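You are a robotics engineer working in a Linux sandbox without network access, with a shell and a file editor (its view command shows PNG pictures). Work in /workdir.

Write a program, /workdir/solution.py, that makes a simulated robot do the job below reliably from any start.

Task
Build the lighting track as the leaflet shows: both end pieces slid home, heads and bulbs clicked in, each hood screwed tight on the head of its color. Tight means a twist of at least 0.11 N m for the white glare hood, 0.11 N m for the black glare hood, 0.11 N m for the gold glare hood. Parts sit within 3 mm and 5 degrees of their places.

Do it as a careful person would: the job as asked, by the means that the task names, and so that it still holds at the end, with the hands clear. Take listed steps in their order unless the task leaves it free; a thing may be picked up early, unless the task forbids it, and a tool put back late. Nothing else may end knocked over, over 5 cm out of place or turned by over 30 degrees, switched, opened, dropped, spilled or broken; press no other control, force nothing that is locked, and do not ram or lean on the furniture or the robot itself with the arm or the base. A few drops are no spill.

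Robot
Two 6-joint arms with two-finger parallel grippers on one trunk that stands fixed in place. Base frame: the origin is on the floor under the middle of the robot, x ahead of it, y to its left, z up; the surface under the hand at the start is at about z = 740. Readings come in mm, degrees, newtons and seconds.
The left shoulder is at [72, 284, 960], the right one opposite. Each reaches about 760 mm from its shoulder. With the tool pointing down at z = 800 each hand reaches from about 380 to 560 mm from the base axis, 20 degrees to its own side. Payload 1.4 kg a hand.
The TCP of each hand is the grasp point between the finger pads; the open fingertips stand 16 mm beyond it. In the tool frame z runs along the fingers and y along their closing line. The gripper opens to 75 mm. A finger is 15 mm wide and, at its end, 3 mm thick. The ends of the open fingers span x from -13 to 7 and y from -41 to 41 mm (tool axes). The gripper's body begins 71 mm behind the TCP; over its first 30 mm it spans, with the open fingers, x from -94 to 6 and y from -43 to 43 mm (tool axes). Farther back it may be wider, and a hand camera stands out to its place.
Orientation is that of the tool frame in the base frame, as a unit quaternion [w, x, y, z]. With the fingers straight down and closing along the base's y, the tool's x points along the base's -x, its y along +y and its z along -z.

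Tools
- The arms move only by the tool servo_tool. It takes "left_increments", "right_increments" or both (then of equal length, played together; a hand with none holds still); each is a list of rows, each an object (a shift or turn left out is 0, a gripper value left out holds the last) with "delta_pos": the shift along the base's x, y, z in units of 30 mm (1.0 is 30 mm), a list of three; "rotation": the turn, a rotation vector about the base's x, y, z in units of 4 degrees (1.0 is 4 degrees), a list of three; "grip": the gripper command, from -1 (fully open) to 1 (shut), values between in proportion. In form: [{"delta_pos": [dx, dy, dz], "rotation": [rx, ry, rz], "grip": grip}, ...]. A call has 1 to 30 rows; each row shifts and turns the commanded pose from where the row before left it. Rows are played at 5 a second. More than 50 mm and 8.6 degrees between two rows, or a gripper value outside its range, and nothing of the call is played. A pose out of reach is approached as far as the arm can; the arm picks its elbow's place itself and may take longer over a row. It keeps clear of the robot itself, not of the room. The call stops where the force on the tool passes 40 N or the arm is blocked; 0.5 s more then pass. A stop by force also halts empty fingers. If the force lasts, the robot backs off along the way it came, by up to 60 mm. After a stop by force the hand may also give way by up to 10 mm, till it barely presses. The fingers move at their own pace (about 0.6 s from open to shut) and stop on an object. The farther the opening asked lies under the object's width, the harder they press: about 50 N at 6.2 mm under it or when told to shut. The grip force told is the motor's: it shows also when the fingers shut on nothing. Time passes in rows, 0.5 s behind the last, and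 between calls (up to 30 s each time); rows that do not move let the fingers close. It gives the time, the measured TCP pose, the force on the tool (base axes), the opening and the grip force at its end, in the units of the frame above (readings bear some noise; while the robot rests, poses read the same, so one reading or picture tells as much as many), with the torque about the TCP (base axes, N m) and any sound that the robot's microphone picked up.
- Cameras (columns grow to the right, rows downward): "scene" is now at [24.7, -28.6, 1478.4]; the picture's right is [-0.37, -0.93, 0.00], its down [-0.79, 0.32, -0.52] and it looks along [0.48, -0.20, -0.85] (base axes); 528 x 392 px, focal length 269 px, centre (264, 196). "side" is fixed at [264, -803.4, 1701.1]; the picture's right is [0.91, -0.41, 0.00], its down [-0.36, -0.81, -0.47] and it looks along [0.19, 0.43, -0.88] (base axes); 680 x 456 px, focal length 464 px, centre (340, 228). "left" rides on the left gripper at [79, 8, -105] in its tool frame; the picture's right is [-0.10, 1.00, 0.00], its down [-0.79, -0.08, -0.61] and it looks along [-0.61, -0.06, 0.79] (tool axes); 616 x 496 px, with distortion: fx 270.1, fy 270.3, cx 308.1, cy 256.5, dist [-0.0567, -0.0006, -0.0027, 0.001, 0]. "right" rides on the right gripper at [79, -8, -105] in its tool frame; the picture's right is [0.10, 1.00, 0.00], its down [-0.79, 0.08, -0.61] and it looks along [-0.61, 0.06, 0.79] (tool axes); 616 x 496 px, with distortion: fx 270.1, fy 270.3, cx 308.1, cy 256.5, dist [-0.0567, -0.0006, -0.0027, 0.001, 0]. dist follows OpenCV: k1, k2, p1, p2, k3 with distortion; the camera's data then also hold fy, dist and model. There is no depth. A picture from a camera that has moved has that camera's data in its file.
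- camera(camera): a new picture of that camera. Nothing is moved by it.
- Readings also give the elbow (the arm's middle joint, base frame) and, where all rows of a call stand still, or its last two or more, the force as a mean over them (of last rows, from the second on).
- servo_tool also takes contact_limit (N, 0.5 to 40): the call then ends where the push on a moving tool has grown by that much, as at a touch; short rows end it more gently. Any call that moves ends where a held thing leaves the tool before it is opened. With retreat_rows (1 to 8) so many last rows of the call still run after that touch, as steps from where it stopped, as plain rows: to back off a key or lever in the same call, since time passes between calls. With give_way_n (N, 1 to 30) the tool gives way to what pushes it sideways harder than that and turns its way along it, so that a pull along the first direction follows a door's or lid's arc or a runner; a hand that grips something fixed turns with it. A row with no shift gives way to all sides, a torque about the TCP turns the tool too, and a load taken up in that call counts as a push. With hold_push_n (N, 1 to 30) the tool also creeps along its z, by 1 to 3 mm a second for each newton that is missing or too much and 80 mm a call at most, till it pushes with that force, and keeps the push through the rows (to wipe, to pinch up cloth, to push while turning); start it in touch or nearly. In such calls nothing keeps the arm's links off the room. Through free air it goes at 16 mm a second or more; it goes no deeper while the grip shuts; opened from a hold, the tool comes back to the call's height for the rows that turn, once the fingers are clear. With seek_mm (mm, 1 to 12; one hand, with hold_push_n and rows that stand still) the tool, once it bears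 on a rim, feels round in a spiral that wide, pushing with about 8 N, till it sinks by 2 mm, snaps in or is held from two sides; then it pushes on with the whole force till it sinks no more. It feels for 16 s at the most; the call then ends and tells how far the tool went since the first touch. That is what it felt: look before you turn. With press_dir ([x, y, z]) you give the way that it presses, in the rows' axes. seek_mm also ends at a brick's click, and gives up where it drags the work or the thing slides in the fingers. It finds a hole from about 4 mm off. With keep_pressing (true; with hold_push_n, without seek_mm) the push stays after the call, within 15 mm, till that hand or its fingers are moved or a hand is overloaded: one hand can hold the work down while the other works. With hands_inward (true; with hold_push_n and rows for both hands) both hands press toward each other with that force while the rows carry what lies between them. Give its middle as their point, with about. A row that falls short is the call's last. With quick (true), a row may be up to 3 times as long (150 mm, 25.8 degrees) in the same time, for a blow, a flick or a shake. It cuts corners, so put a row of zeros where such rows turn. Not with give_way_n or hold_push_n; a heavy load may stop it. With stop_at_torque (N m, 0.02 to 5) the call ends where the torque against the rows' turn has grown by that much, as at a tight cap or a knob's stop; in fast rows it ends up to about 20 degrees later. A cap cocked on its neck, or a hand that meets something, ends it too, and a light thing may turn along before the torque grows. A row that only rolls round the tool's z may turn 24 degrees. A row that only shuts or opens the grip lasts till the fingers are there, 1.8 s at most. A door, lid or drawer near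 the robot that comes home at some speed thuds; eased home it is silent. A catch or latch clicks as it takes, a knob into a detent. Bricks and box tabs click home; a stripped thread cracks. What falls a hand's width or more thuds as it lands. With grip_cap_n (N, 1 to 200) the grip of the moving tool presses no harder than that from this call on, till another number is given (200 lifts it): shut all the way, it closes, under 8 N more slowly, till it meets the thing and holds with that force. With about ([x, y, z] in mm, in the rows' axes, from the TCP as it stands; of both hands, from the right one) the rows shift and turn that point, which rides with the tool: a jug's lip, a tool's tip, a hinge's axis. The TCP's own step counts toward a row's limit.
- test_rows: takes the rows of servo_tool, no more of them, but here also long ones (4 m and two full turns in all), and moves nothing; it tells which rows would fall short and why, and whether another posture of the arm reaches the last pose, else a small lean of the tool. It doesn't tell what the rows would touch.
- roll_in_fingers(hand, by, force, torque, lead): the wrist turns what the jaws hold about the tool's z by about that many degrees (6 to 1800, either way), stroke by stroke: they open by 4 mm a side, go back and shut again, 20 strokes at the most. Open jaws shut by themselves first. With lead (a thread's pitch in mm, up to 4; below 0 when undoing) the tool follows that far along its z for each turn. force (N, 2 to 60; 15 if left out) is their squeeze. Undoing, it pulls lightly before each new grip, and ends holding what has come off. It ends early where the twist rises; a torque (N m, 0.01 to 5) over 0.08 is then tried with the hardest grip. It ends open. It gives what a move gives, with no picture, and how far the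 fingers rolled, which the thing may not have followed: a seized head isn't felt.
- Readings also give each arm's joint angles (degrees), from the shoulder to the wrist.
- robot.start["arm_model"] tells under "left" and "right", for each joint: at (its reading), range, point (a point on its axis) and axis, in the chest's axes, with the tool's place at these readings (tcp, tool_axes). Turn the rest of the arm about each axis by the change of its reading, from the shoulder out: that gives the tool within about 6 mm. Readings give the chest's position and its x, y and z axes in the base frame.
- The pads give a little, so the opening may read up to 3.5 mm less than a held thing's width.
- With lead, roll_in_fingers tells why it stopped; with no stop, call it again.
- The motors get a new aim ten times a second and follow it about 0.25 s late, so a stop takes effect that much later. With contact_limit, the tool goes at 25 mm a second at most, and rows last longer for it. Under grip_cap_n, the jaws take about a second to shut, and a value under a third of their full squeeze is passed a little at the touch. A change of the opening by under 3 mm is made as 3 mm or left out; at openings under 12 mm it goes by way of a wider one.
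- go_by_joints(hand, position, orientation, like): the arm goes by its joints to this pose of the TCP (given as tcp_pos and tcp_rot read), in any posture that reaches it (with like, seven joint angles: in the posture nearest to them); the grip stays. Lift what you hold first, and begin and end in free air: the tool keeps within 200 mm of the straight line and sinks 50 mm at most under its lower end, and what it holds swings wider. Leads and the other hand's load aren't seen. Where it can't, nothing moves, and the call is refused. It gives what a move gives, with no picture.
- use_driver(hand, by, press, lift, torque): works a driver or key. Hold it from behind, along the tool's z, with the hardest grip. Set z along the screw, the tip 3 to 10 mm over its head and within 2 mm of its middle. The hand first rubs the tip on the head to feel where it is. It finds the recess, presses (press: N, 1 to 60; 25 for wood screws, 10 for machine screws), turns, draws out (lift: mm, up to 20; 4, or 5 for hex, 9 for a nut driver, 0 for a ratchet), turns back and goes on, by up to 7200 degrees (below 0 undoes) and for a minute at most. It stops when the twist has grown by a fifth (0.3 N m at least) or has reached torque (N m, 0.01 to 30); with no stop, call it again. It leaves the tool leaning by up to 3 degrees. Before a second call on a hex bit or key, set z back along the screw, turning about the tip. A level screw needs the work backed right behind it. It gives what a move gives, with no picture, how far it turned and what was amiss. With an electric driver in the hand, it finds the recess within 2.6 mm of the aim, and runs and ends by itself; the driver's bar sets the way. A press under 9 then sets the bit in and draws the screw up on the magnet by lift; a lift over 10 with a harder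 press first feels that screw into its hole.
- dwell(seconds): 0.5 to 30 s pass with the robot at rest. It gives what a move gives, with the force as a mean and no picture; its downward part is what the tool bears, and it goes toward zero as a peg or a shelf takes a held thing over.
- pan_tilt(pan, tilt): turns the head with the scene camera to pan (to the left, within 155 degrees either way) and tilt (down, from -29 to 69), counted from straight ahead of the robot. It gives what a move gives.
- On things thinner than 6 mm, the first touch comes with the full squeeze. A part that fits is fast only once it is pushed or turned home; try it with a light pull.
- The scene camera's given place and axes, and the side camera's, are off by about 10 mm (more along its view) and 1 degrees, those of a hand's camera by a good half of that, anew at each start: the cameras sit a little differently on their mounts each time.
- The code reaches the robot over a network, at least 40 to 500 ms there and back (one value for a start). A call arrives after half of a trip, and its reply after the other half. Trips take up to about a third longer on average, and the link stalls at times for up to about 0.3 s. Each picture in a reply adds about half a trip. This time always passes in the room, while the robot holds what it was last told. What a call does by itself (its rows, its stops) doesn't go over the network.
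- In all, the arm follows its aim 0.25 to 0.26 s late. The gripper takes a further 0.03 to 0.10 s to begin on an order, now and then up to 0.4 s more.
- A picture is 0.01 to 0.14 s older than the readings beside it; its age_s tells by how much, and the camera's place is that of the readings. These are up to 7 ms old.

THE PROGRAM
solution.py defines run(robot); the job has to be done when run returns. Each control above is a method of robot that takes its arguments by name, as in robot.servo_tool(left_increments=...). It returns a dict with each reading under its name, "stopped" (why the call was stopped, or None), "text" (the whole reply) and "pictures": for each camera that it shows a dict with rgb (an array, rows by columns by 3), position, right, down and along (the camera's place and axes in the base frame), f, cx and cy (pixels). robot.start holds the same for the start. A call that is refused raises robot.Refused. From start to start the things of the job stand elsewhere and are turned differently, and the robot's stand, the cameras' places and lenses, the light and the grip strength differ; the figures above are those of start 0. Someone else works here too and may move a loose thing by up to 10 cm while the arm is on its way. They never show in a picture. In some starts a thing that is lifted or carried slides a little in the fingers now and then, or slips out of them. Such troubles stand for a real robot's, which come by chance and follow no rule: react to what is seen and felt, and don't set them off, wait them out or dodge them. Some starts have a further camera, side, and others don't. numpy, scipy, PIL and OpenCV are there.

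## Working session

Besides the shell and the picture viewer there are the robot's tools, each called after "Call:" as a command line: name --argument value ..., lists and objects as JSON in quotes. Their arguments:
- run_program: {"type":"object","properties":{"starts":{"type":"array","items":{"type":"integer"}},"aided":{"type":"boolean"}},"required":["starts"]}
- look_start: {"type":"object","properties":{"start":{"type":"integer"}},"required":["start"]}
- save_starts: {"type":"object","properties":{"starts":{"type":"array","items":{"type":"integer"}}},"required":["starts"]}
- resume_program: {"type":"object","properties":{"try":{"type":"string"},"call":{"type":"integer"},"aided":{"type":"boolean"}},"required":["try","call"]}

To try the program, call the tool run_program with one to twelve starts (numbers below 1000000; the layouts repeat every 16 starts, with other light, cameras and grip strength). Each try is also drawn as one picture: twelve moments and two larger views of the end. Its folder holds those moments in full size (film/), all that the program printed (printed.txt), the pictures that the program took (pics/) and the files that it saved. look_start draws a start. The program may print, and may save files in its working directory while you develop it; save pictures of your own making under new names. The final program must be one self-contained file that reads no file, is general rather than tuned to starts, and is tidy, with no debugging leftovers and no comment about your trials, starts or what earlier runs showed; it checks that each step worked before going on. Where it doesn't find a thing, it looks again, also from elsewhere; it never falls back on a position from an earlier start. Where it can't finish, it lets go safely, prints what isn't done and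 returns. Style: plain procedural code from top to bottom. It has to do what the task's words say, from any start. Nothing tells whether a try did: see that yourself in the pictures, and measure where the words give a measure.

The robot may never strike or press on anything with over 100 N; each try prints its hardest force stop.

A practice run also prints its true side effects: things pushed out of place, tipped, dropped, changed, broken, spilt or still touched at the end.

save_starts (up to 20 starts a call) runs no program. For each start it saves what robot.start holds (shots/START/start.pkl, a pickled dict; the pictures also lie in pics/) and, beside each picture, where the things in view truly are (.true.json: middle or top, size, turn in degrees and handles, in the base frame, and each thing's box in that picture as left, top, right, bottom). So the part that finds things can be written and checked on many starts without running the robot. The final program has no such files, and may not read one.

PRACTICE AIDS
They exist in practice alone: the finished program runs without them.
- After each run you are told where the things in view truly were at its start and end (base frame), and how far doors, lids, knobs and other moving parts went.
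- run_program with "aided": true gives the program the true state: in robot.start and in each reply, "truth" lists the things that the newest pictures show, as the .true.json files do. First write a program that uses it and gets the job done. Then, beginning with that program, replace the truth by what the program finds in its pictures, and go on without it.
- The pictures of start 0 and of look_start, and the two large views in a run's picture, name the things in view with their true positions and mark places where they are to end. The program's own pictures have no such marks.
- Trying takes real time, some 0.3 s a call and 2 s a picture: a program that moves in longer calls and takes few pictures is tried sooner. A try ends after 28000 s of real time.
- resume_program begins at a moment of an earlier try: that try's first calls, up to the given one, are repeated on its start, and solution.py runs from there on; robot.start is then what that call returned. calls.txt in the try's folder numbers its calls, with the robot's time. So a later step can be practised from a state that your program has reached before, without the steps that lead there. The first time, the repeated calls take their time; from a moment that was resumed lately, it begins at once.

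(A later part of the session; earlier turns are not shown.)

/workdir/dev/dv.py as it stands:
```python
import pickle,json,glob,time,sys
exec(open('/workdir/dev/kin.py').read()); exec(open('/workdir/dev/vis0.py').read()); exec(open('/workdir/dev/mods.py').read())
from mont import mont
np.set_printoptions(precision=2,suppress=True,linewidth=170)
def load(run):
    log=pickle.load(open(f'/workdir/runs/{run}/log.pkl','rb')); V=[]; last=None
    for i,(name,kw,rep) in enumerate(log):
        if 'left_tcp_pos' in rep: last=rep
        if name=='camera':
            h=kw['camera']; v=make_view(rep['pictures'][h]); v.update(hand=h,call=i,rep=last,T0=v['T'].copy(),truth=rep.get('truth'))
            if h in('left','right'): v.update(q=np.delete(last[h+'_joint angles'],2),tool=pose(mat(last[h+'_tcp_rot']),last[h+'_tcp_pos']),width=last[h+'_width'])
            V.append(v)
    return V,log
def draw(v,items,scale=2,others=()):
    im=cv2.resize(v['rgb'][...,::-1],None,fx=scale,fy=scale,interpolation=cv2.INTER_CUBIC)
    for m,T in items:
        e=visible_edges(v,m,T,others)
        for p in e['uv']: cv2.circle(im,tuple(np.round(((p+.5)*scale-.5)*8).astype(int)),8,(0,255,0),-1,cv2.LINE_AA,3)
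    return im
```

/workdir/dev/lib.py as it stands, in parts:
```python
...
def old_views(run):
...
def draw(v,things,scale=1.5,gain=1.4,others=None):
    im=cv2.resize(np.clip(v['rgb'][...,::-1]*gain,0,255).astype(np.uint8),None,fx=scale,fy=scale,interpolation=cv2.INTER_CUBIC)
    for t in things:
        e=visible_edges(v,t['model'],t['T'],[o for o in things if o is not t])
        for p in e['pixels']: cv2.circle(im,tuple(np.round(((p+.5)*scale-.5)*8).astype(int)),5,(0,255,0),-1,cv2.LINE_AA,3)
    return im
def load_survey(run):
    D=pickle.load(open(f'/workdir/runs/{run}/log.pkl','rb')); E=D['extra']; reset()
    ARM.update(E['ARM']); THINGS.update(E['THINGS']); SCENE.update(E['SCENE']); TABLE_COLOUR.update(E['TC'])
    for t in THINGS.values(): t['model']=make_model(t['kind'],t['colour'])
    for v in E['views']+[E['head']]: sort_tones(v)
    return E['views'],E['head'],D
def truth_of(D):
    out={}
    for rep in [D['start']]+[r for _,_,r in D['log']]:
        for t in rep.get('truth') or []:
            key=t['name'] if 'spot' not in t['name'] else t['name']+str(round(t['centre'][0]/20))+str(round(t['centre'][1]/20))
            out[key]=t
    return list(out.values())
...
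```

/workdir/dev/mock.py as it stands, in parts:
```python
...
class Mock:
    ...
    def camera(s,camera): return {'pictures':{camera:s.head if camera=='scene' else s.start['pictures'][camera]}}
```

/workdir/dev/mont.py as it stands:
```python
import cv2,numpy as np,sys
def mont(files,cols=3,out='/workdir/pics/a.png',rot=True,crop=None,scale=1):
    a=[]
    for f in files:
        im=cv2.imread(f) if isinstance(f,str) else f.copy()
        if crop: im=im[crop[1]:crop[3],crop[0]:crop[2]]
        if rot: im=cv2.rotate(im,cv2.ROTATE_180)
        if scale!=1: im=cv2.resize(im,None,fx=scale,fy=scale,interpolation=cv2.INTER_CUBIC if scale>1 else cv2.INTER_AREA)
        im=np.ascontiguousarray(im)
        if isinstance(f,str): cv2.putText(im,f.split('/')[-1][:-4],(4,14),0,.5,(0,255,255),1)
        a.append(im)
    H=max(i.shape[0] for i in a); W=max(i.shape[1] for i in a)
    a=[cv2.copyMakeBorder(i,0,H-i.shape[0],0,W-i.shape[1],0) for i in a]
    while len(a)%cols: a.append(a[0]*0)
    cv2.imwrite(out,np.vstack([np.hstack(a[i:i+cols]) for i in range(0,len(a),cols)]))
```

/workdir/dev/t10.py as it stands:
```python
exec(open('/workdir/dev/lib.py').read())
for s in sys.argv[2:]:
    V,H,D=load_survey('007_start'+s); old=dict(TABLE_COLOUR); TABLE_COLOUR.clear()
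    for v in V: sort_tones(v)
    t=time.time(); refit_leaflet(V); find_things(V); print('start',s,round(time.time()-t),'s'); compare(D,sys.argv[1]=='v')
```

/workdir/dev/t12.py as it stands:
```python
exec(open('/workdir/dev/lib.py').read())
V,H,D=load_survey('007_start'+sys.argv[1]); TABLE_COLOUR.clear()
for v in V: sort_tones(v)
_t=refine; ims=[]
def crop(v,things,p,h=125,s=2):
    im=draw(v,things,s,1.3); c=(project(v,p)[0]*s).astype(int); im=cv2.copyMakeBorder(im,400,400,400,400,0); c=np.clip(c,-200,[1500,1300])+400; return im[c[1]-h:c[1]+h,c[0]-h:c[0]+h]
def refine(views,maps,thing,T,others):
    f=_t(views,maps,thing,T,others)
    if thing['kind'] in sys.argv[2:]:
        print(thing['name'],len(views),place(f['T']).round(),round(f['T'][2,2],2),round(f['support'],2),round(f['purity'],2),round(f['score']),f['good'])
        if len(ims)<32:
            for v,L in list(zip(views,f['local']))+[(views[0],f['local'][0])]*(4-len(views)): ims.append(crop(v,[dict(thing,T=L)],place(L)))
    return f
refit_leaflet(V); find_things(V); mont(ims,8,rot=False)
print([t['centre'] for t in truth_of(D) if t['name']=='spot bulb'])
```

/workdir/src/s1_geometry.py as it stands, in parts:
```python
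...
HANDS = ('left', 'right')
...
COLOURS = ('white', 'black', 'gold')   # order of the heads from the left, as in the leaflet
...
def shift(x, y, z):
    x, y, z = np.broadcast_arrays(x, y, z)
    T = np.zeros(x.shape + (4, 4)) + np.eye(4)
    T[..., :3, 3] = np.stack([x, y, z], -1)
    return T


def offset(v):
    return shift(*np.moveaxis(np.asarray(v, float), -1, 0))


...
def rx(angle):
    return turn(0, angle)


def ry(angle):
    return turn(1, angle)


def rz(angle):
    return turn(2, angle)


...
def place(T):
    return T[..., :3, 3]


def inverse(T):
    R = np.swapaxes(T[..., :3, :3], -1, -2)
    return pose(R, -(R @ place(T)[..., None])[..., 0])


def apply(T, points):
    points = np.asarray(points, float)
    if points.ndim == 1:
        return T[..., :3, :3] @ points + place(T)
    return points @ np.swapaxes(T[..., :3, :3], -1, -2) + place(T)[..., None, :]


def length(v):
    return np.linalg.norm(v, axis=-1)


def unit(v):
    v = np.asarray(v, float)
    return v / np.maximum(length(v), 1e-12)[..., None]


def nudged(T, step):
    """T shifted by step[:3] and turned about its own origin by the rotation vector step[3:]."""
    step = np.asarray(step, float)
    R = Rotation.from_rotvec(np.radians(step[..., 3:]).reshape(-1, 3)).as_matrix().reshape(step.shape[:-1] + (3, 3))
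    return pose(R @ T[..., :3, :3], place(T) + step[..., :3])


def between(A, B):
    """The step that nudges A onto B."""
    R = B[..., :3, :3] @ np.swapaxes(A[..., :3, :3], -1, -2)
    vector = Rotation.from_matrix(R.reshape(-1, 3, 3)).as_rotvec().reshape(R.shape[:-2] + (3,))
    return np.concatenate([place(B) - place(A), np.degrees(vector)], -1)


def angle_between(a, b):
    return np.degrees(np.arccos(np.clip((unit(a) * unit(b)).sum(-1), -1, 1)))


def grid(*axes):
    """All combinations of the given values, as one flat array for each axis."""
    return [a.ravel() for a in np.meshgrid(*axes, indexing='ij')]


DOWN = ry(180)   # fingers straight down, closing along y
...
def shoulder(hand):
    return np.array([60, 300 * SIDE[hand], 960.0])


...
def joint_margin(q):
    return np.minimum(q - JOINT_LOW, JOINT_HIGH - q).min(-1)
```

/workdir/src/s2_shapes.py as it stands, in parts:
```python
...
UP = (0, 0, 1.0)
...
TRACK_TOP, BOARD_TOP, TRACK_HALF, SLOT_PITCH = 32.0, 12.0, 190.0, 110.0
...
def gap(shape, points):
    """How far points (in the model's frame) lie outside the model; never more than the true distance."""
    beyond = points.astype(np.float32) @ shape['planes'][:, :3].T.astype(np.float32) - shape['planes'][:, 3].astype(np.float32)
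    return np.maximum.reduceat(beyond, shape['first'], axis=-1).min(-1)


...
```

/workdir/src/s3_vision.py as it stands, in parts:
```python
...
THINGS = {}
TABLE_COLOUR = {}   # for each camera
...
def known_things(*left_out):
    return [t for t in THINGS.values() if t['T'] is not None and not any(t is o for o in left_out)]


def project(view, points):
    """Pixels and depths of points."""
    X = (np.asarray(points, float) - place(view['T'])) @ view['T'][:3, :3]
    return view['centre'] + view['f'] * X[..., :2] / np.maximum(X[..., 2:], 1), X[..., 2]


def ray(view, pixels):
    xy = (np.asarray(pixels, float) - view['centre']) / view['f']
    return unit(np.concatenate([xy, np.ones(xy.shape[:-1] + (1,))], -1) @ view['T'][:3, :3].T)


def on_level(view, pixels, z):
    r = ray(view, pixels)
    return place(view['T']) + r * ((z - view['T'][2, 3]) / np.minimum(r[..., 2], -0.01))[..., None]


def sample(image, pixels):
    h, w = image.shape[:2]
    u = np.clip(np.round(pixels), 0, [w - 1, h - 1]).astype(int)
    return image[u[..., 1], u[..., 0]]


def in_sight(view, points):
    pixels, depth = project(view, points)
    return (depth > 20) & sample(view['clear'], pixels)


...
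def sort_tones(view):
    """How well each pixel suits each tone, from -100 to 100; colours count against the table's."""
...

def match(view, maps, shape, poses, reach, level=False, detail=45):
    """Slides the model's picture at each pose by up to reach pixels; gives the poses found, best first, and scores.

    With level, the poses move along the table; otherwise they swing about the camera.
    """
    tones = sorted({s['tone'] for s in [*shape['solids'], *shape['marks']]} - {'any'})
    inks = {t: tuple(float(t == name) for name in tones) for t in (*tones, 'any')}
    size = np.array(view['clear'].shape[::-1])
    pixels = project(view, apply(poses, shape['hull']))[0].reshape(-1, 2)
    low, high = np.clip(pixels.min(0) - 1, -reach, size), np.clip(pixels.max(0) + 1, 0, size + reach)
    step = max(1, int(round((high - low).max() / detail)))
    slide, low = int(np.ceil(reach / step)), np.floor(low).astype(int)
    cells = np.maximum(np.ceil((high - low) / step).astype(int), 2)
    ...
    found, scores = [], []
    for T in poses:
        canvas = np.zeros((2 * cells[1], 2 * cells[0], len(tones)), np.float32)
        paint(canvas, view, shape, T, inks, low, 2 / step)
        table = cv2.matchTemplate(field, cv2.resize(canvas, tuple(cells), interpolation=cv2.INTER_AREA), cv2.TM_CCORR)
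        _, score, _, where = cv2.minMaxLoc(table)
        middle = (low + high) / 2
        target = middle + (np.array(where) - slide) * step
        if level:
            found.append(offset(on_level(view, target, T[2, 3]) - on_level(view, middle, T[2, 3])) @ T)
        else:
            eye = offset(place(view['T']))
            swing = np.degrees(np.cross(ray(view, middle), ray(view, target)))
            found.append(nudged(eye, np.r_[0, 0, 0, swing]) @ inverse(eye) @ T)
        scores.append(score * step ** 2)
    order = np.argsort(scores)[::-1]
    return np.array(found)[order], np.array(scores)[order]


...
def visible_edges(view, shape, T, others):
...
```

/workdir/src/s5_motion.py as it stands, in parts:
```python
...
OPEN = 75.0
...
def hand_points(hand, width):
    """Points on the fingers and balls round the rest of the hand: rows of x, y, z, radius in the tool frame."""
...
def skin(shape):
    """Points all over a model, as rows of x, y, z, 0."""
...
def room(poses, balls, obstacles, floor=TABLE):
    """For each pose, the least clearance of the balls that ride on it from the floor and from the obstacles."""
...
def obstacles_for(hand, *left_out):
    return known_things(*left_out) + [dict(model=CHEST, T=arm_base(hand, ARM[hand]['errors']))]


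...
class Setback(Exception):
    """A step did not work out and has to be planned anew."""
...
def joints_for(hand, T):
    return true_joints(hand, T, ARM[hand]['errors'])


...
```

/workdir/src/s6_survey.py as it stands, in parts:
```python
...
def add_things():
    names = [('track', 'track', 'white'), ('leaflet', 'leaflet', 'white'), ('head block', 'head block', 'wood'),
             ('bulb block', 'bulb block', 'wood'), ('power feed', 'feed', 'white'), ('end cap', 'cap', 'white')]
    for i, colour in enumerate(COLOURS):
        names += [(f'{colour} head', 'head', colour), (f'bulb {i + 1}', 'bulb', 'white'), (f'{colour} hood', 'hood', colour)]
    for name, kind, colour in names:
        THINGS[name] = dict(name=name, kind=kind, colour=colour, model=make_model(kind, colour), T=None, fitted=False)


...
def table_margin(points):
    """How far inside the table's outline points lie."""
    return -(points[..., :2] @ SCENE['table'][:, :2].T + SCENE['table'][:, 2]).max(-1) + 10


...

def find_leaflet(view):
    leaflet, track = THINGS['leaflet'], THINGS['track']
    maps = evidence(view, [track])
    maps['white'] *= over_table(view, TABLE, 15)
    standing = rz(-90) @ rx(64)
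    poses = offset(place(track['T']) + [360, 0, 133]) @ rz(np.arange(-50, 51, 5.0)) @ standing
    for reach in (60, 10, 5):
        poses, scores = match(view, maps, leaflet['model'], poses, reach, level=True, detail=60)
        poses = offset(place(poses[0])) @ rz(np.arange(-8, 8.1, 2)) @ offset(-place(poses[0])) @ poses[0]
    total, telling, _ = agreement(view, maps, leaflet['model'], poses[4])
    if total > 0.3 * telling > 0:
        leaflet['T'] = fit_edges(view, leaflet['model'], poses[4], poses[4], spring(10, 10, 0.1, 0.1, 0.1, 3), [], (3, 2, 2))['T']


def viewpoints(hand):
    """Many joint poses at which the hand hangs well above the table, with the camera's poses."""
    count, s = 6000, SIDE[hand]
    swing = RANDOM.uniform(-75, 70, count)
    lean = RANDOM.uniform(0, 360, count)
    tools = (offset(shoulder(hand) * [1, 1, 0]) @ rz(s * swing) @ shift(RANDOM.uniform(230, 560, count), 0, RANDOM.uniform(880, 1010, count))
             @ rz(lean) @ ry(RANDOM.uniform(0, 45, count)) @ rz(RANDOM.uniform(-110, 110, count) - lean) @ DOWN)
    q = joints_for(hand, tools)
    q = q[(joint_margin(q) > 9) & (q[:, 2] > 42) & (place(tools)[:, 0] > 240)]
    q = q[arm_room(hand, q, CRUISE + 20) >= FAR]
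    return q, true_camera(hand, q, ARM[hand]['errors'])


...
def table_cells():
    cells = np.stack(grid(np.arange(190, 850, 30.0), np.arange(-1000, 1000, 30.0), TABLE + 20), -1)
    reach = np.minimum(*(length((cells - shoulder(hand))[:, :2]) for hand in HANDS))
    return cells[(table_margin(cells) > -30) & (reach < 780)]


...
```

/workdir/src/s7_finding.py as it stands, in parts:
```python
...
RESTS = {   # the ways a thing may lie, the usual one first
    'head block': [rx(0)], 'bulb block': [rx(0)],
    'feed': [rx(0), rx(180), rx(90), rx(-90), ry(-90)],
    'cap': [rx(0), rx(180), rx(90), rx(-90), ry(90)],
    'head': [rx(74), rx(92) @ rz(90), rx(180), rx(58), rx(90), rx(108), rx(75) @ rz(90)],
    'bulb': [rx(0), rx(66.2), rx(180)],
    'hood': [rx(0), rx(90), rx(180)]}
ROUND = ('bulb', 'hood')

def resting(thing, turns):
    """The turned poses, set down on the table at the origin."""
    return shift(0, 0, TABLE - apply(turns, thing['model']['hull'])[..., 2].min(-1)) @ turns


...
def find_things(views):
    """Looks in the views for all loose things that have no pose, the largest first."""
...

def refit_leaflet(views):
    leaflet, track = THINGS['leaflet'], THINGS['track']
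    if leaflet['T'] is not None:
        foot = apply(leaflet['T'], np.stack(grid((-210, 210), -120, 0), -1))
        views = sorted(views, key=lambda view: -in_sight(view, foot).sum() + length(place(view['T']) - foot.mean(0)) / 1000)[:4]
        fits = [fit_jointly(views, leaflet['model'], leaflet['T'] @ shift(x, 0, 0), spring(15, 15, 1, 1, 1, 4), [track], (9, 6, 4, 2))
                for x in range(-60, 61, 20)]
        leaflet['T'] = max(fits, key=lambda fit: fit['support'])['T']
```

View /workdir/pics/a.png

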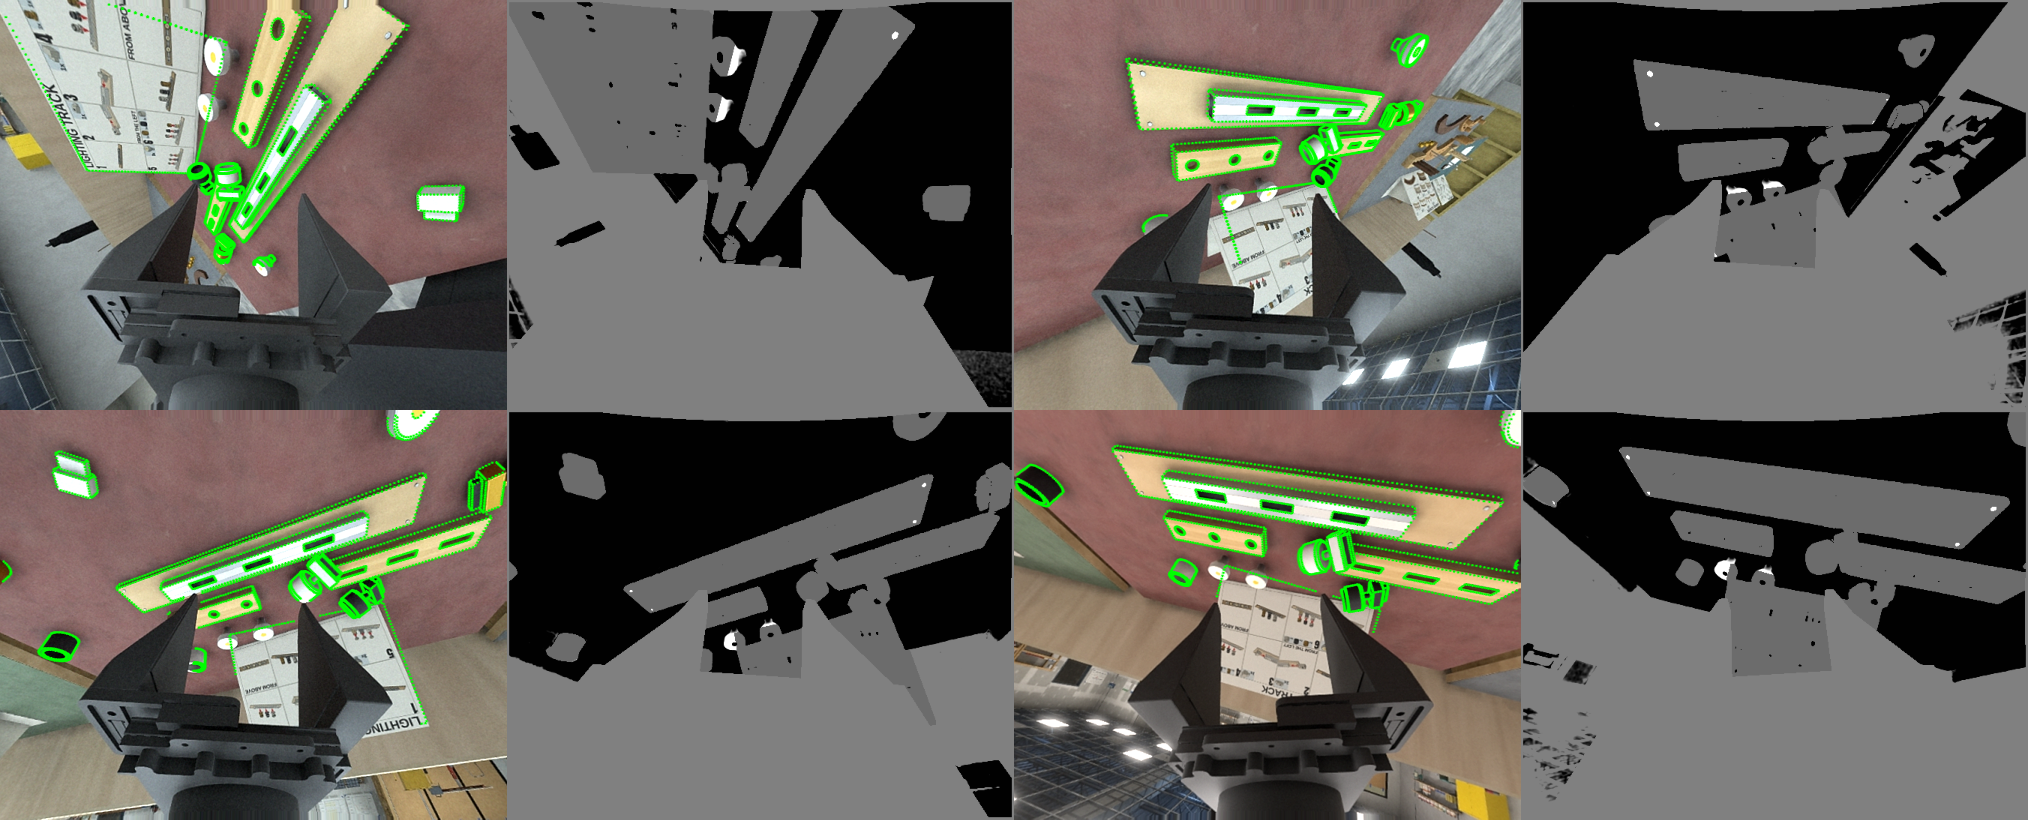

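```bash
cd /workdir && python - <<'EOF'
s=open('src/s7_finding.py').read()
s=s[:s.index('\n\ndef refit_leaflet')]
open('src/s7_finding.py','w').write(s)
s=open('src/s6_survey.py').read()
a=s.index('def find_leaflet'); b=s.index('def viewpoints')
s=s[:a]+'''def find_leaflet(views):
    """Finds the leaflet, which stands behind the track, by its pale outline against the table."""
    leaflet = THINGS['leaflet']
    rough = leaflet['T'] is None
    T = offset(place(THINGS['track']['T']) + [330, 0, 133]) @ rz(-90) @ rx(64) if rough else leaflet['T']
    edges = np.r_[np.stack(grid(np.linspace(-200, 200, 15), -148, 0, 0, -1, 0), -1),
                  np.stack(grid(-210, np.linspace(-138, 60, 9), 0, -1, 0, 0), -1),
                  np.stack(grid(210, np.linspace(-138, 60, 9), 0, 1, 0, 0), -1)]
    views = sorted(views, key=lambda view: -in_sight(view, apply(T, edges[:, :3])).sum() / length(place(view['T']) - place(T)))[:6]
    for step in (14, 7, 3) if rough else (7, 3):
        x, y, yaw = grid(*[np.arange(-10, 11) * step] * 2, np.arange(-8, 9) * step / 3)
        poses = offset(place(T)) @ shift(x, y, 0) @ rz(yaw) @ offset(-place(T)) @ T
        contrast = sum(side * sample(view['tones']['table'] * view['clear'], project(view, apply(poses, edges[:, :3] + side * step * edges[:, 3:]))[0]).sum(1)
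                       for view in views for side in (1, -1))
        T = poses[contrast.argmax()]
    leaflet['T'] = T


'''+s[b:]
s=s.replace("find_leaflet(view)\n","find_leaflet([view])\n")
open('src/s6_survey.py','w').write(s)
s=open('src/s3_vision.py').read()
s=s.replace('''def match(view, maps, shape, poses, reach, level=False, detail=45):
    """Slides the model's picture at each pose by up to reach pixels; gives the poses found, best first, and scores.

    With level, the poses move along the table; otherwise they swing about the camera.
    """''','''def match(view, maps, shape, poses, reach, detail=45):
    """Swings each pose about the camera by up to reach pixels to suit the picture; gives them best first, with scores."""''')
s=s.replace('''        if level:
            found.append(offset(on_level(view, target, T[2, 3]) - on_level(view, middle, T[2, 3])) @ T)
        else:
            eye = offset(place(view['T']))
            swing = np.degrees(np.cross(ray(view, middle), ray(view, target)))
            found.append(nudged(eye, np.r_[0, 0, 0, swing]) @ inverse(eye) @ T)
''','''        eye = offset(place(view['T']))
        swing = np.degrees(np.cross(ray(view, middle), ray(view, target)))
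        found.append(nudged(eye, np.r_[0, 0, 0, swing]) @ inverse(eye) @ T)
''')
open('src/s3_vision.py','w').write(s)
EOF
cat > dev/t14.py <<'EOF'
exec(open('/workdir/dev/lib.py').read())
ims=[]
for s in [0,1,2,4,5,7,8,9,10,11,12,13]:
    V,H,D=load_survey(f'007_start{s}'); TABLE_COLOUR.clear()
    for v in V+[H]: sort_tones(v)
    L=THINGS['leaflet']; L['T']=None; t=time.time(); find_leaflet([H]); A=L['T']; find_leaflet(V); u=[t for t in truth_of(D) if t['name']=='leaflet'][0]
    print(s,round(time.time()-t,1),between(A,L['T']).round(),(place(L['T'])-u['centre']).round(),round(np.degrees(np.arctan2(L['T'][1,0],L['T'][0,0]))-u['yaw']))
    v=max(V,key=lambda v:len(visible_edges(v,L['model'],L['T'],[])['X'])/length(place(v['T'])-place(L['T']))); ims.append(draw(v,[L],.6))
mont(ims,4,rot=False)
EOF
python dev/t14.py
```

```text
0 0.6 [ 3.  4.  0. -0. -0.  1.] [-40.  -3.  -0.] 0
1 0.5 [-3.  0.  0. -0.  0.  0.] [-20.  -2.   0.] 0
2 0.5 [7. 0. 0. 0. 0. 0.] [-36.   6.   0.] 0
4 0.5 [7. 3. 0. 0. 0. 0.] [-33. -10.  -0.] 0
5 0.5 [4. 0. 0. 0. 0. 0.] [-20.   4.  -0.] -1
7 0.5 [ 0. -7.  0.  0.  0.  0.] [-18.   0.   0.] 0
8 0.5 [ -4. -18.   0.   0.   0.  -1.] [-13. -17.   0.] -2
9 0.5 [-10.  -4.   0.  -0.  -0.  -1.] [-14.  36.   0.] 0
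10 0.5 [-4. 10.  0.  0. -0. -2.] [-17.  -1.   0.] -1
11 0.6 [ 3. -1.  0.  0. -0.  1.] [-32.  10.   0.] 0
12 0.5 [-1.  4.  0.  0.  0.  0.] [-28.  15.  -0.] 1
13 0.6 [21.  0.  0.  0.  0.  0.] [-57.  -2.  -0.] 0
```

View /workdir/pics/a.png

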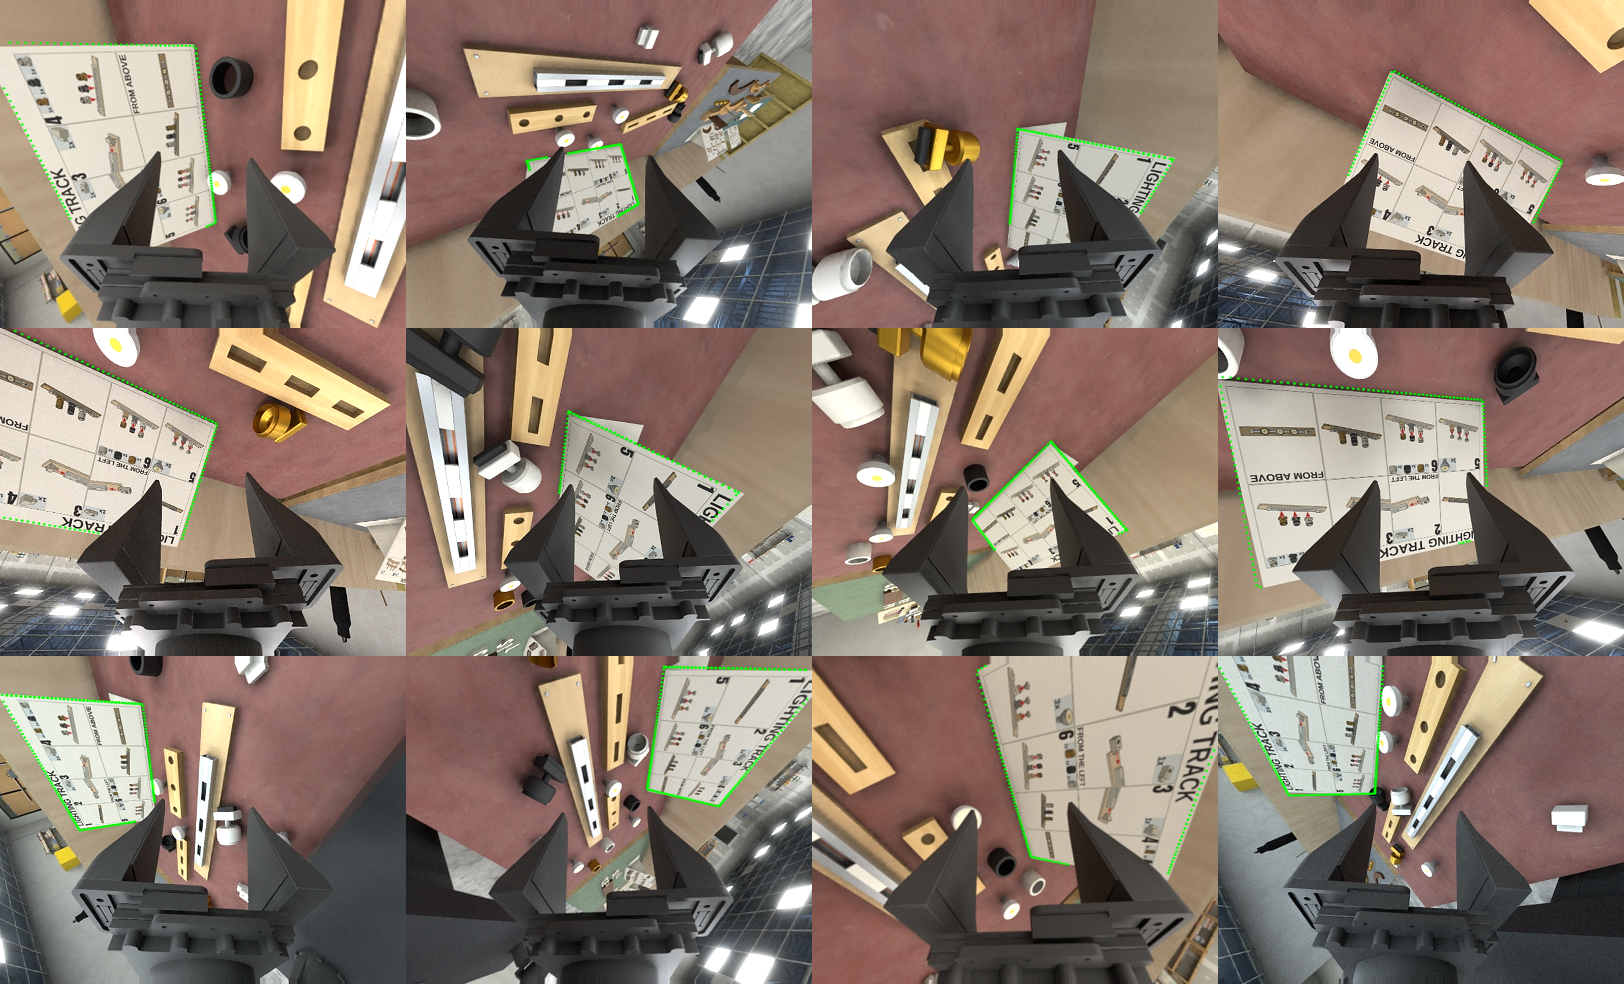

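```bash
cd /workdir && sed -i 's/refit_leaflet(V)/find_leaflet(V)/' dev/t10.py dev/t12.py && export OMP_NUM_THREADS=1 OPENBLAS_NUM_THREADS=1; (python dev/t10.py q 13 1 2 4 5 7 > /tmp/a.txt 2>&1 &  python dev/t10.py q 0 9 10 11 12 8 > /tmp/b.txt 2>&1; wait); cat /tmp/a.txt /tmp/b.txt
ls shots/0 shots/0/pics; python - <<'EOF'
import json,glob
for s in range(16):
    T={}
    for f in glob.glob(f'/workdir/shots/{s}/pics/*.true.json'):
        d=json.load(open(f)); d=d if isinstance(d,list) else d.get('things',d)
        for t in d: T[t['name']+str(t.get('centre'))]=t
    print(s,len(T),[(t['name'][:9],t['centre'][:2],t['yaw']) for t in T.values() if 'block' in t['name']])
EOF
```

```text
start 13 18 s
start 1 18 s
   BAD black head  e=[-1.2 -1.4 -1.2] tilt 85/87 dyaw 1 sup 0.48 pur 0.90 sc 2043
start 2 18 s
start 4 16 s
   BAD head block  e=[ 2.3  3.8 -2.2] tilt 1/0 dyaw 0 sup 0.77 pur 0.91 sc 16948
start 5 19 s
   BAD gold head   e=[0.5 1.4 0.4] tilt 73/74 dyaw -3 sup 0.53 pur 0.90 sc 2596
start 7 18 s
start 0 19 s
start 9 17 s
start 10 16 s
   BAD black head  e=[-0.5  0.8  0.2] tilt 73/74 dyaw -3 sup 0.50 pur 0.83 sc 1463
start 11 17 s
start 12 19 s
   BAD black head  e=[0.1 0.3 0.1] tilt 84/85 dyaw 0 sup 0.54 pur 0.92 sc 3047
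   BAD black hood  e=[ 2.3 -2.6 -3.3] tilt 0/0 dyaw 0 sup 0.89 pur 0.77 sc 3323
start 8 23 s
shots/0:
pics
start.pkl

shots/0/pics:
000_left.json
000_left.png
000_left.true.json
000_right.json
000_right.png
000_right.true.json
000_scene.json
000_scene.png
000_scene.true.json
000_side.json
000_side.png
000_side.true.json
0 12 [('head bloc', [554.0, -10.0], -93.0)]
1 12 [('bulb bloc', [608.0, -215.0], -90.0)]
2 12 [('head bloc', [561.0, 190.0], -90.0)]
3 13 [('bulb bloc', [508.0, -65.0], -90.0), ('head bloc', [503.0, 317.0], -85.0)]
4 12 [('head bloc', [511.0, 140.0], -90.0)]
5 13 [('head bloc', [574.0, 453.0], -89.0), ('bulb bloc', [508.0, 35.0], -90.0)]
6 13 [('head bloc', [561.0, 240.0], -90.0), ('bulb bloc', [558.0, -165.0], -90.0)]
7 11 []
8 12 [('head bloc', [661.0, 290.0], -90.0)]
9 12 [('bulb bloc', [508.0, 235.0], -90.0)]
10 13 [('bulb bloc', [540.0, 206.0], -87.0), ('head bloc', [511.0, 540.0], -90.0)]
11 11 []
12 12 [('head bloc', [498.0, 365.0], -88.0)]
13 12 [('head bloc', [561.0, 290.0], -90.0)]
14 12 [('head bloc', [493.0, 436.0], -87.0)]
15 12 [('bulb bloc', [558.0, 185.0], -90.0)]
```

```bash
cd /workdir && cat > src/s8_planning.py <<'EOF'


# ---------------------------------------------------------------- planning
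# A grasp is a tool pose in a thing's frame. A stance is a tool pose in the work frame.

PAD = 9.5        # the middle of the fingers' contact lies this far beyond the TCP
HOVER = 55.0     # the tool comes in from this far off
REGRASP = 5.0    # the cost of setting a part down on its way
ENTRY = {'feed': (-22, 0, 1), 'cap': (22, 0, 1), 'head': (0, 0, 20), 'bulb': (0, 0, 42), 'hood': (0, 0, 32)}


def opening_for(width):
    return min(OPEN, width + 17)


def grasps(thing):
    """The ways to hold a part with their widths and costs, and the turns that leave the part alike."""
    shape, kind = thing['model'], thing['kind']
    if 'grasps' not in shape:
        if kind == 'head':
            sites, alike = [(shift(0, 0, 20) @ rz(a), 58, 0) for a in range(0, 180, 30)], rz(np.array([0, 180]))
        elif kind in ROUND:
            sites, alike = [(shift(0, 0, 18.5), 50, 0) if kind == 'bulb' else (shift(0, 0, 6), 58, 0)], rz(np.arange(0, 360, 15))
        else:
            middle, reach = (-9, 72) if kind == 'feed' else (9, 38)
            sites = [(shift(middle, 0, 0) @ rz(a), 36, 0) for a in (0, 180)] + [(rz(a), reach, 6) for a in (90, 270)]
            alike = rz(np.zeros(1))
        poses, widths, costs = [], [], []
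        for site, width, cost in sites:
            tools = site @ ry(np.arange(-170, 181, 10)) @ DOWN @ shift(0, 0, -PAD)
            tools = tools[room(tools, hand_points('left', width + 1), [dict(model=shape, T=np.eye(4))], -1e3) > 0]
            poses, widths, costs = poses + list(tools), widths + [width] * len(tools), costs + [cost] * len(tools)
        shape['grasps'] = dict(poses=np.array(poses), widths=np.array(widths), costs=np.array(costs), alike=alike)
    return shape['grasps']


def hover(tools):
    return offset(HOVER * unit(UP - tools[..., :3, 2])) @ tools


def stance_costs(hand, tools, width, obstacles, way=()):
    """How awkward each stance is, with the hover over it and the given shifts from it; inf where it can't be taken."""
    lean = angle_between(tools[:, :3, 2], np.negative(UP))
    costs = np.where(lean < 68, (lean / 45) ** 2, np.inf)
    stages = [lambda T: T, hover] + [lambda T, step=step: offset(step) @ T for step in way]
    margin, spare = np.full(len(tools), 14.0), np.full(len(tools), 10.0)
    for stage in stages:
        i = np.nonzero((margin > 3) & (costs < np.inf))[0]
        margin[i] = np.minimum(margin[i], joint_margin(joints_for(hand, stage(tools[i]))))
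    for stage in stages + [lambda T: (T + hover(T)) / 2]:
        i = np.nonzero((margin > 3) & (spare > 1.5) & (costs < np.inf))[0]
        spare[i] = np.minimum(spare[i], room(stage(tools[i]), hand_points(hand, opening_for(width)), obstacles))
    return np.where((margin > 3) & (spare > 1.5), costs + ((14 - margin) / 6) ** 2 + ((10 - spare) / 5) ** 2, np.inf)


def grasp_costs(hand, thing, poses, obstacles, way=()):
    """Stance costs for the part at each pose, by pose, turn that leaves it alike, and grasp."""
    table = grasps(thing)
    tools = poses[:, None, None] @ table['alike'][:, None] @ table['poses']
    costs = np.zeros(tools.shape[:3])
    for width in set(table['widths']):
        some = tools[:, :, table['widths'] == width]
        costs[:, :, table['widths'] == width] = stance_costs(hand, some.reshape(-1, 4, 4), width, obstacles, way).reshape(some.shape[:3])
    return costs


def home_of(thing):
    """The pose in which the part belongs."""
    return thing['base']['T'] @ thing['seat']


def way_in(thing):
    """Shifts from the part's home: to where it enters, and to over that."""
    entry = home_of(thing)[:3, :3] @ ENTRY[thing['kind']]
    return [entry, entry + [0, 0, 40 if thing['kind'] in ('feed', 'cap') else 18]]


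def home_costs(hand, thing, obstacles):
    """The cost of fitting the part with each grasp, by turn that leaves it alike and grasp."""
    table, home = grasps(thing), home_of(thing)
    costs = grasp_costs(hand, thing, home[None], obstacles, way_in(thing))[0]
    if thing['kind'] in ('feed', 'cap'):
        shut = room(home @ table['poses'], hand_points(hand, 31), [THINGS['track']])
        costs[:, (shut < 1.5) | (table['widths'] != 36)] = np.inf
    if thing['kind'] == 'hood':
        costs = np.max([np.roll(costs, k, 0) for k in range(4)], 0)
    return costs


def free_places(thing, rests):
    """Poses on open stretches of the table in which the part could be set down."""
    cells = table_cells()
    cells = cells[(table_margin(cells) > 70) & (cells[:, 0] > 235)]
    spare = np.min([gap(t['model'], apply(inverse(t['T']), cells)) - 35 * (t['kind'] in ('track', 'leaflet'))
                    for t in known_things(thing)], 0)
    reach = np.sort([length((cells - shoulder(hand))[:, :2]) for hand in HANDS], 0)
    worth = np.minimum(spare, 110) - 0.3 * abs(reach[0] - 370) - 0.1 * np.minimum(reach[1], 600)
    spots = []
    for i in np.argsort(-worth):
        if spare[i] > thing['model']['radius'] + 15 and reach[0, i] < 560 and all(length(cells[i] - s) > 85 for s in spots):
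            spots.append(cells[i])
    turns = np.concatenate([rz(np.arange(0, 360, 360 if thing['kind'] in ROUND and abs(rest[2, 2]) > 0.99 else 30)) @ rest for rest in rests])
    return (offset(np.array(spots[:18]).reshape(-1, 3) * [1, 1, 0])[:, None] @ resting(thing, turns)).reshape(-1, 4, 4)


def plan(thing, ignored=(), aside=False):
    """The first leg of the part's way home, or with aside to any free place: hand, grasp, pose to set it down in.

    The last is None where the leg ends at the part's home. Gives None if there is no way.
    """
    table = grasps(thing)
    obstacles = {hand: obstacles_for(hand, thing, *ignored) for hand in HANDS}
    taking = np.array([grasp_costs(h, thing, thing['T'][None], obstacles[h])[0] for h in HANDS]) + table['costs'] + thing['shunned']
    fitting = np.array([home_costs(h, thing, obstacles[h]).min(0) for h in HANDS]) + (np.inf if aside else 0)
    if taking.min() == np.inf or (fitting.min() == np.inf and not aside):
        return None
    to_go, setting = fitting, None
    for rests, enough in ((1, REGRASP + 2), (STEADY_RESTS[thing['kind']], 1e3)):
        if (taking.min(1) + to_go).min() < enough:
            break
        places = free_places(thing, RESTS[thing['kind']][:rests])
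        if not len(places):
            break
        there = np.array([grasp_costs(h, thing, places, obstacles[h]).min(1) for h in HANDS]) + table['costs']
        for _ in range(4):
            onward = np.zeros(len(places)) if aside else (there + to_go[:, None]).min((0, 2))
            setting = there + onward[:, None] + REGRASP
            to_go = np.minimum(fitting, setting.min(1))
    total = taking + to_go[:, None]
    if total.min() == np.inf:
        return None
    h, k, g = np.unravel_index(total.argmin(), total.shape)
    rest = None if fitting[h, g] <= to_go[h, g] else places[setting[h, :, g].argmin()]
    return dict(hand=HANDS[h], grasp=table['alike'][k] @ table['poses'][g], width=table['widths'][g], rest=rest, index=(h, k, g), cost=total.min())


def in_the_way(thing):
    """A loose part that lies where this one has to go in."""
    track = np.array([offset(step * f) @ home_of(thing) for step in way_in(thing) for f in (0, 0.5, 1)])
    return next((t for t in loose_parts(thing) if room(track, skin(thing['model']), [t], 0).min() < 5), None)


def loose_parts(*left_out):
    return [t for t in known_things(*left_out) if t['kind'] in ENTRY and not t['fitted']]


def next_leg(thing):
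    """The part to move next, so that this one gets home, and its leg."""
    blocker = in_the_way(thing)
    leg = None if blocker else plan(thing)
    if leg:
        return thing, leg
    near = sorted(loose_parts(thing), key=lambda t: min(length(place(t['T']) - place(T)) for T in (thing['T'], home_of(thing))))[:4]
    suspects = [blocker] if blocker else [t for t in near if plan(thing, [t])] or near
    for suspect in suspects + sorted(loose_parts(suspects[0]), key=lambda t: length(place(t['T']) - place(suspects[0]['T'])))[:2]:
        leg = plan(suspect, aside=True)
        if leg:
            return suspect, leg
    raise Setback(f'no way to take the {thing["name"]} to its place')
EOF
python - <<'EOF'
s=open('/workdir/src/s7_finding.py').read()
s=s.replace("ROUND = ('bulb', 'hood')","STEADY_RESTS = {'feed': 5, 'cap': 5, 'head': 2, 'bulb': 1, 'hood': 2}   # so many of them serve for setting a part down\nROUND = ('bulb', 'hood')")
open('/workdir/src/s7_finding.py','w').write(s)
s=open('/workdir/src/s6_survey.py').read()
s=s.replace('''T=None, fitted=False)
''','''T=None, fitted=False, shunned=0.0)
    track = THINGS['track']
    THINGS['power feed'].update(base=track, seat=shift(0, TRACK_HALF + 20.2, 25) @ rz(-90))
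    THINGS['end cap'].update(base=track, seat=shift(0, -TRACK_HALF - 3.1, 25) @ rz(-90))
    for i, colour in enumerate(COLOURS):
        head = THINGS[f'{colour} head']
        head.update(base=track, seat=shift(0, (1 - i) * SLOT_PITCH, TRACK_TOP + 34) @ rz(90))
        THINGS[f'bulb {i + 1}'].update(base=head, seat=shift(0, 0, 34))
        THINGS[f'{colour} hood'].update(base=head, seat=shift(0, 0, 59.1))
''')
open('/workdir/src/s6_survey.py','w').write(s)
EOF
cat >> dev/lib.py <<'EOF'
def load_found(s):
    import os
    f=f'/workdir/dev/found{s}.pkl'; V,H,D=load_survey(f'007_start{s}')
    if not os.path.exists(f):
        TABLE_COLOUR.clear()
        for v in V: sort_tones(v)
        find_leaflet(V); find_things(V); pickle.dump({n:t['T'] for n,t in THINGS.items()},open(f,'wb'))
    THINGS.clear(); add_things()
    for n,T in pickle.load(open(f,'rb')).items(): THINGS[n]['T']=T
    return V,H,D
ORDER=['power feed','end cap']+[c+' head' for c in COLOURS]+[f'bulb {i}' for i in (1,2,3)]+[c+' hood' for c in COLOURS]
EOF
cat > dev/t15.py <<'EOF'
exec(open('/workdir/dev/lib.py').read())
for s in sys.argv[1:]:
    load_found(s); t0=time.time(); out=[]
    for n in ORDER:
        th=THINGS[n]; txt=n+':'
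        for _ in range(6):
            try: t,leg=next_leg(th)
            except Setback as e:
                txt+=' FAIL(take %s, fit %s)'%([round(grasp_costs(h,th,th['T'][None],obstacles_for(h,th)).min(),1) for h in HANDS],[round(home_costs(h,th,obstacles_for(h,th)).min(),1) for h in HANDS]); break
            txt+=f" {'' if t is th else '['+t['name']+']'}{leg['hand'][0]}{leg['cost']:.0f}"
            if leg['rest'] is None: break
            t['T']=leg['rest']
        th.update(T=home_of(th),fitted=True); out.append(txt.replace('np.float64',''))
    print('start',s,place(THINGS['track']['T'])[:2].round(),round(time.time()-t0),'s |',' | '.join(out),flush=True)
EOF
export OMP_NUM_THREADS=1 OPENBLAS_NUM_THREADS=1; (python dev/t15.py 13 1 2 4 5 7 > /tmp/a.txt 2>&1 &  python dev/t15.py 0 9 10 11 12 8 > /tmp/b.txt 2>&1; wait); cat /tmp/a.txt /tmp/b.txt
```

```text
start 13 [432.  20.] 6 s | power feed: l1 | end cap: r3 | white head: l8 l1 | black head: l9 l1 | gold head: l1 | bulb 1: l2 | bulb 2: r1 | bulb 3: l1 | white hood: r2 | black hood: r0 | gold hood: r0
start 1 [519. -83.] 6 s | power feed: l2 | end cap: r2 | white head: l4 | black head: l8 r1 | gold head: l6 r1 | bulb 1: r3 | bulb 2: r1 | bulb 3: r4 | white hood: r1 | black hood: r1 | gold hood: r0
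start 2 [454. -78.] 229 s | power feed: [white head]l5 l2 | end cap: r4 | white head: r3 | black head: r4 | gold head: [bulb 1]r5 [bulb 1]l5 [bulb 1]l5 [bulb 1]l5 [bulb 1]l5 [bulb 1]l5 | bulb 1: r0 | bulb 2: r1 | bulb 3: [white hood]r6 [black hood]r5 [white hood]l5 [white hood]l5 [white hood]l5 [white hood]l5 | white hood: r0 | black hood: r0 | gold hood: r0
start 4 [ 406. -135.] 14 s | power feed: r10 l2 | end cap: r1 | white head: l7 r1 | black head: l2 | gold head: [bulb 2]r5 [bulb 1]l6 [gold hood]r5 [bulb 1]l5 [bulb 1]l5 [bulb 1]l5 | bulb 1: r0 | bulb 2: r0 | bulb 3: r0 | white hood: r1 | black hood: r0 | gold hood: r0
start 5 [420. 172.] 13 s | power feed: [black head]l5 l1 | end cap: l4 | white head: l1 | black head: l1 | gold head: [gold hood]l5 [bulb 2]l5 [bulb 2]l5 [bulb 2]l5 [bulb 2]l5 [bulb 2]l5 | bulb 1: l0 | bulb 2: l0 | bulb 3: r1 | white hood: r5 l0 | black hood: r2 | gold hood: l0
start 7 [473. 222.] 11 s | power feed: [black head]l5 l1 | end cap: l22 l1 | white head: l7 l1 | black head: l1 | gold head: l8 r1 | bulb 1: l0 | bulb 2: l1 | bulb 3: l0 | white hood: r7 l0 | black hood: r5 l0 | gold hood: r2
start 0 [ 451. -281.] 10 s | power feed: r1 | end cap: [white hood]r6 [bulb 3]r5 [black hood]r7 [bulb 3]r5 [bulb 3]r5 [bulb 3]r5 | white head: r3 | black head: r8 r1 | gold head: l7 r1 | bulb 1: r2 | bulb 2: r0 | bulb 3: r0 | white hood: r0 | black hood: r2 | gold hood: r0
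start 9 [428. 405.] 15 s | power feed: [bulb 2]l5 [gold head]l5 [gold head]l5 [gold head]l5 [gold head]l5 [gold head]l5 | end cap: l2 | white head: l3 | black head: l8 l1 | gold head: l6 l1 | bulb 1: l0 | bulb 2: l0 | bulb 3: l0 | white hood: l0 | black hood: l0 | gold hood: l2
start 10 [424. 265.] 4 s | power feed: l3 | end cap: l1 | white head: l2 | black head: l7 l1 | gold head: l3 | bulb 1: l0 | bulb 2: l0 | bulb 3: l0 | white hood: l2 | black hood: l2 | gold hood: l1
start 11 [506.  79.] 22 s | power feed: l1 | end cap: r1 | white head: [black head]l5 [bulb 1]l6 [gold head]l5 [black head]l5 [black head]l5 [black head]l5 | black head: l1 | gold head: r2 | bulb 1: l0 | bulb 2: r3 | bulb 3: r1 | white hood: r5 l0 | black hood: [gold hood]r5 [gold hood]l5 [gold hood]l5 [gold hood]l5 [gold hood]l5 [gold hood]l5 | gold hood: r1
start 12 [411. 177.] 6 s | power feed: [black head]l5 l3 | end cap: r2 | white head: l6 l1 | black head: l4 | gold head: l3 | bulb 1: l0 | bulb 2: r2 | bulb 3: l0 | white hood: r6 l0 | black hood: l2 | gold hood: r0
start 8 [577.   7.] 24 s | power feed: [gold head]l5 l1 | end cap: [bulb 1]r5 [white hood]r5 [gold head]r5 [gold head]r5 [gold head]r5 [gold head]r5 | white head: l6 l1 | black head: l1 | gold head: r1 | bulb 1: l1 | bulb 2: r2 | bulb 3: r6 | white hood: r6 l1 | black hood: [gold hood]r5 [gold hood]l5 [gold hood]l5 [gold hood]l5 [gold hood]l5 [gold hood]l5 | gold hood: r1
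```

```bash
cd /workdir && cat > dev/t16.py <<'EOF'
exec(open('/workdir/dev/lib.py').read())
for s in sys.argv[1:]:
    load_found(s)
    for n in ORDER:
        th=THINGS[n]; L=loose_parts(th)
        f=lambda ob:([round(float(grasp_costs(h,th,th['T'][None],ob(h)).min()),1) for h in HANDS],[round(float(home_costs(h,th,ob(h)).min()),1) for h in HANDS])
        a=f(lambda h:obstacles_for(h,th,*L))
        if min(a[0])>5 or min(a[1])>5: print(s,n,place(th['T']).round(),'home',place(home_of(th)).round(),'fixed only',a,'free',f(lambda h:[]))
        th.update(T=home_of(th),fitted=True)
EOF
export OMP_NUM_THREADS=1; python dev/t16.py 0 1 2 4 5 7 8 9 10 11 12 13
```

```text
0 end cap [ 592. -661.  754.] home [ 450. -474.  765.] fixed only ([inf, inf], [inf, 0.5]) free ([inf, 2.3], [inf, 0.0])
4 gold head [485. -44. 767.] home [ 405. -245.  806.] fixed only ([inf, inf], [0.8, 0.0]) free ([0.3, 0.2], [0.8, 0.0])
5 gold head [653. 475. 766.] home [420.  62. 806.] fixed only ([inf, inf], [0.0, 0.2]) free ([0.9, inf], [0.0, 0.2])
8 end cap [ 758. -115.  753.] home [ 569. -186.  765.] fixed only ([inf, inf], [inf, 0.5]) free ([inf, inf], [inf, 0.0])
8 black hood [719.  39. 760.] home [577.   7. 865.] fixed only ([inf, inf], [0.8, 0.8]) free ([1.2, inf], [0.8, 0.8])
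9 power feed [516. 834. 752.] home [428. 615. 765.] fixed only ([inf, inf], [0.5, inf]) free ([inf, inf], [0.0, inf])
11 white head [694. 165. 766.] home [506. 189. 806.] fixed only ([inf, inf], [0.0, 1.2]) free ([2.1, inf], [0.0, 1.2])
11 black hood [700. -74. 765.] home [506.  79. 865.] fixed only ([inf, inf], [0.2, 0.8]) free ([inf, 1.3], [0.2, 0.8])
```

```bash
cd /workdir && cat dev/gb.py | head -20; cat > dev/t17.py <<'EOF'
exec(open('/workdir/dev/lib.py').read())
V,log=old_views('005_start3')
print([(i,v['camera']) for i,v in enumerate(V) if v['camera'] not in HANDS],len(V))
mont([cv2.resize(np.clip(v['rgb'][...,::-1]*1.8,0,255).astype(np.uint8),(400,320)) for v in V[-15:]],5,rot=False)
EOF
python dev/t17.py; ls runs/006_start3/pics | head -40
```

```text
exec(open('/workdir/dev/dv.py').read())
V,log=load('005_start3')
M=model([box(-94,6,-43,43,-101,-71,step=5),box(-74,-14,-30,30,-196,-101,step=5),box(60,102,-14,30,-128,-100,step=5)])
ims=[]
for i in (55,56,57,58):
    v=V[i]; T=pose(mat(v['rep']['right_tcp_rot']),v['rep']['right_tcp_pos'])
    v['rgb']=np.clip(v['rgb']*1.7,0,255).astype(np.uint8)
    ims.append(draw(v,[(M,T)],1.4))
mont(ims,2)
import glob
print(glob.glob('/workdir/runs/005_start3/film/*'))
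[(0, 'scene')] 59
000_left.json
000_left.png
000_right.json
000_right.png
000_scene.json
000_scene.png
000_side.json
000_side.png
```

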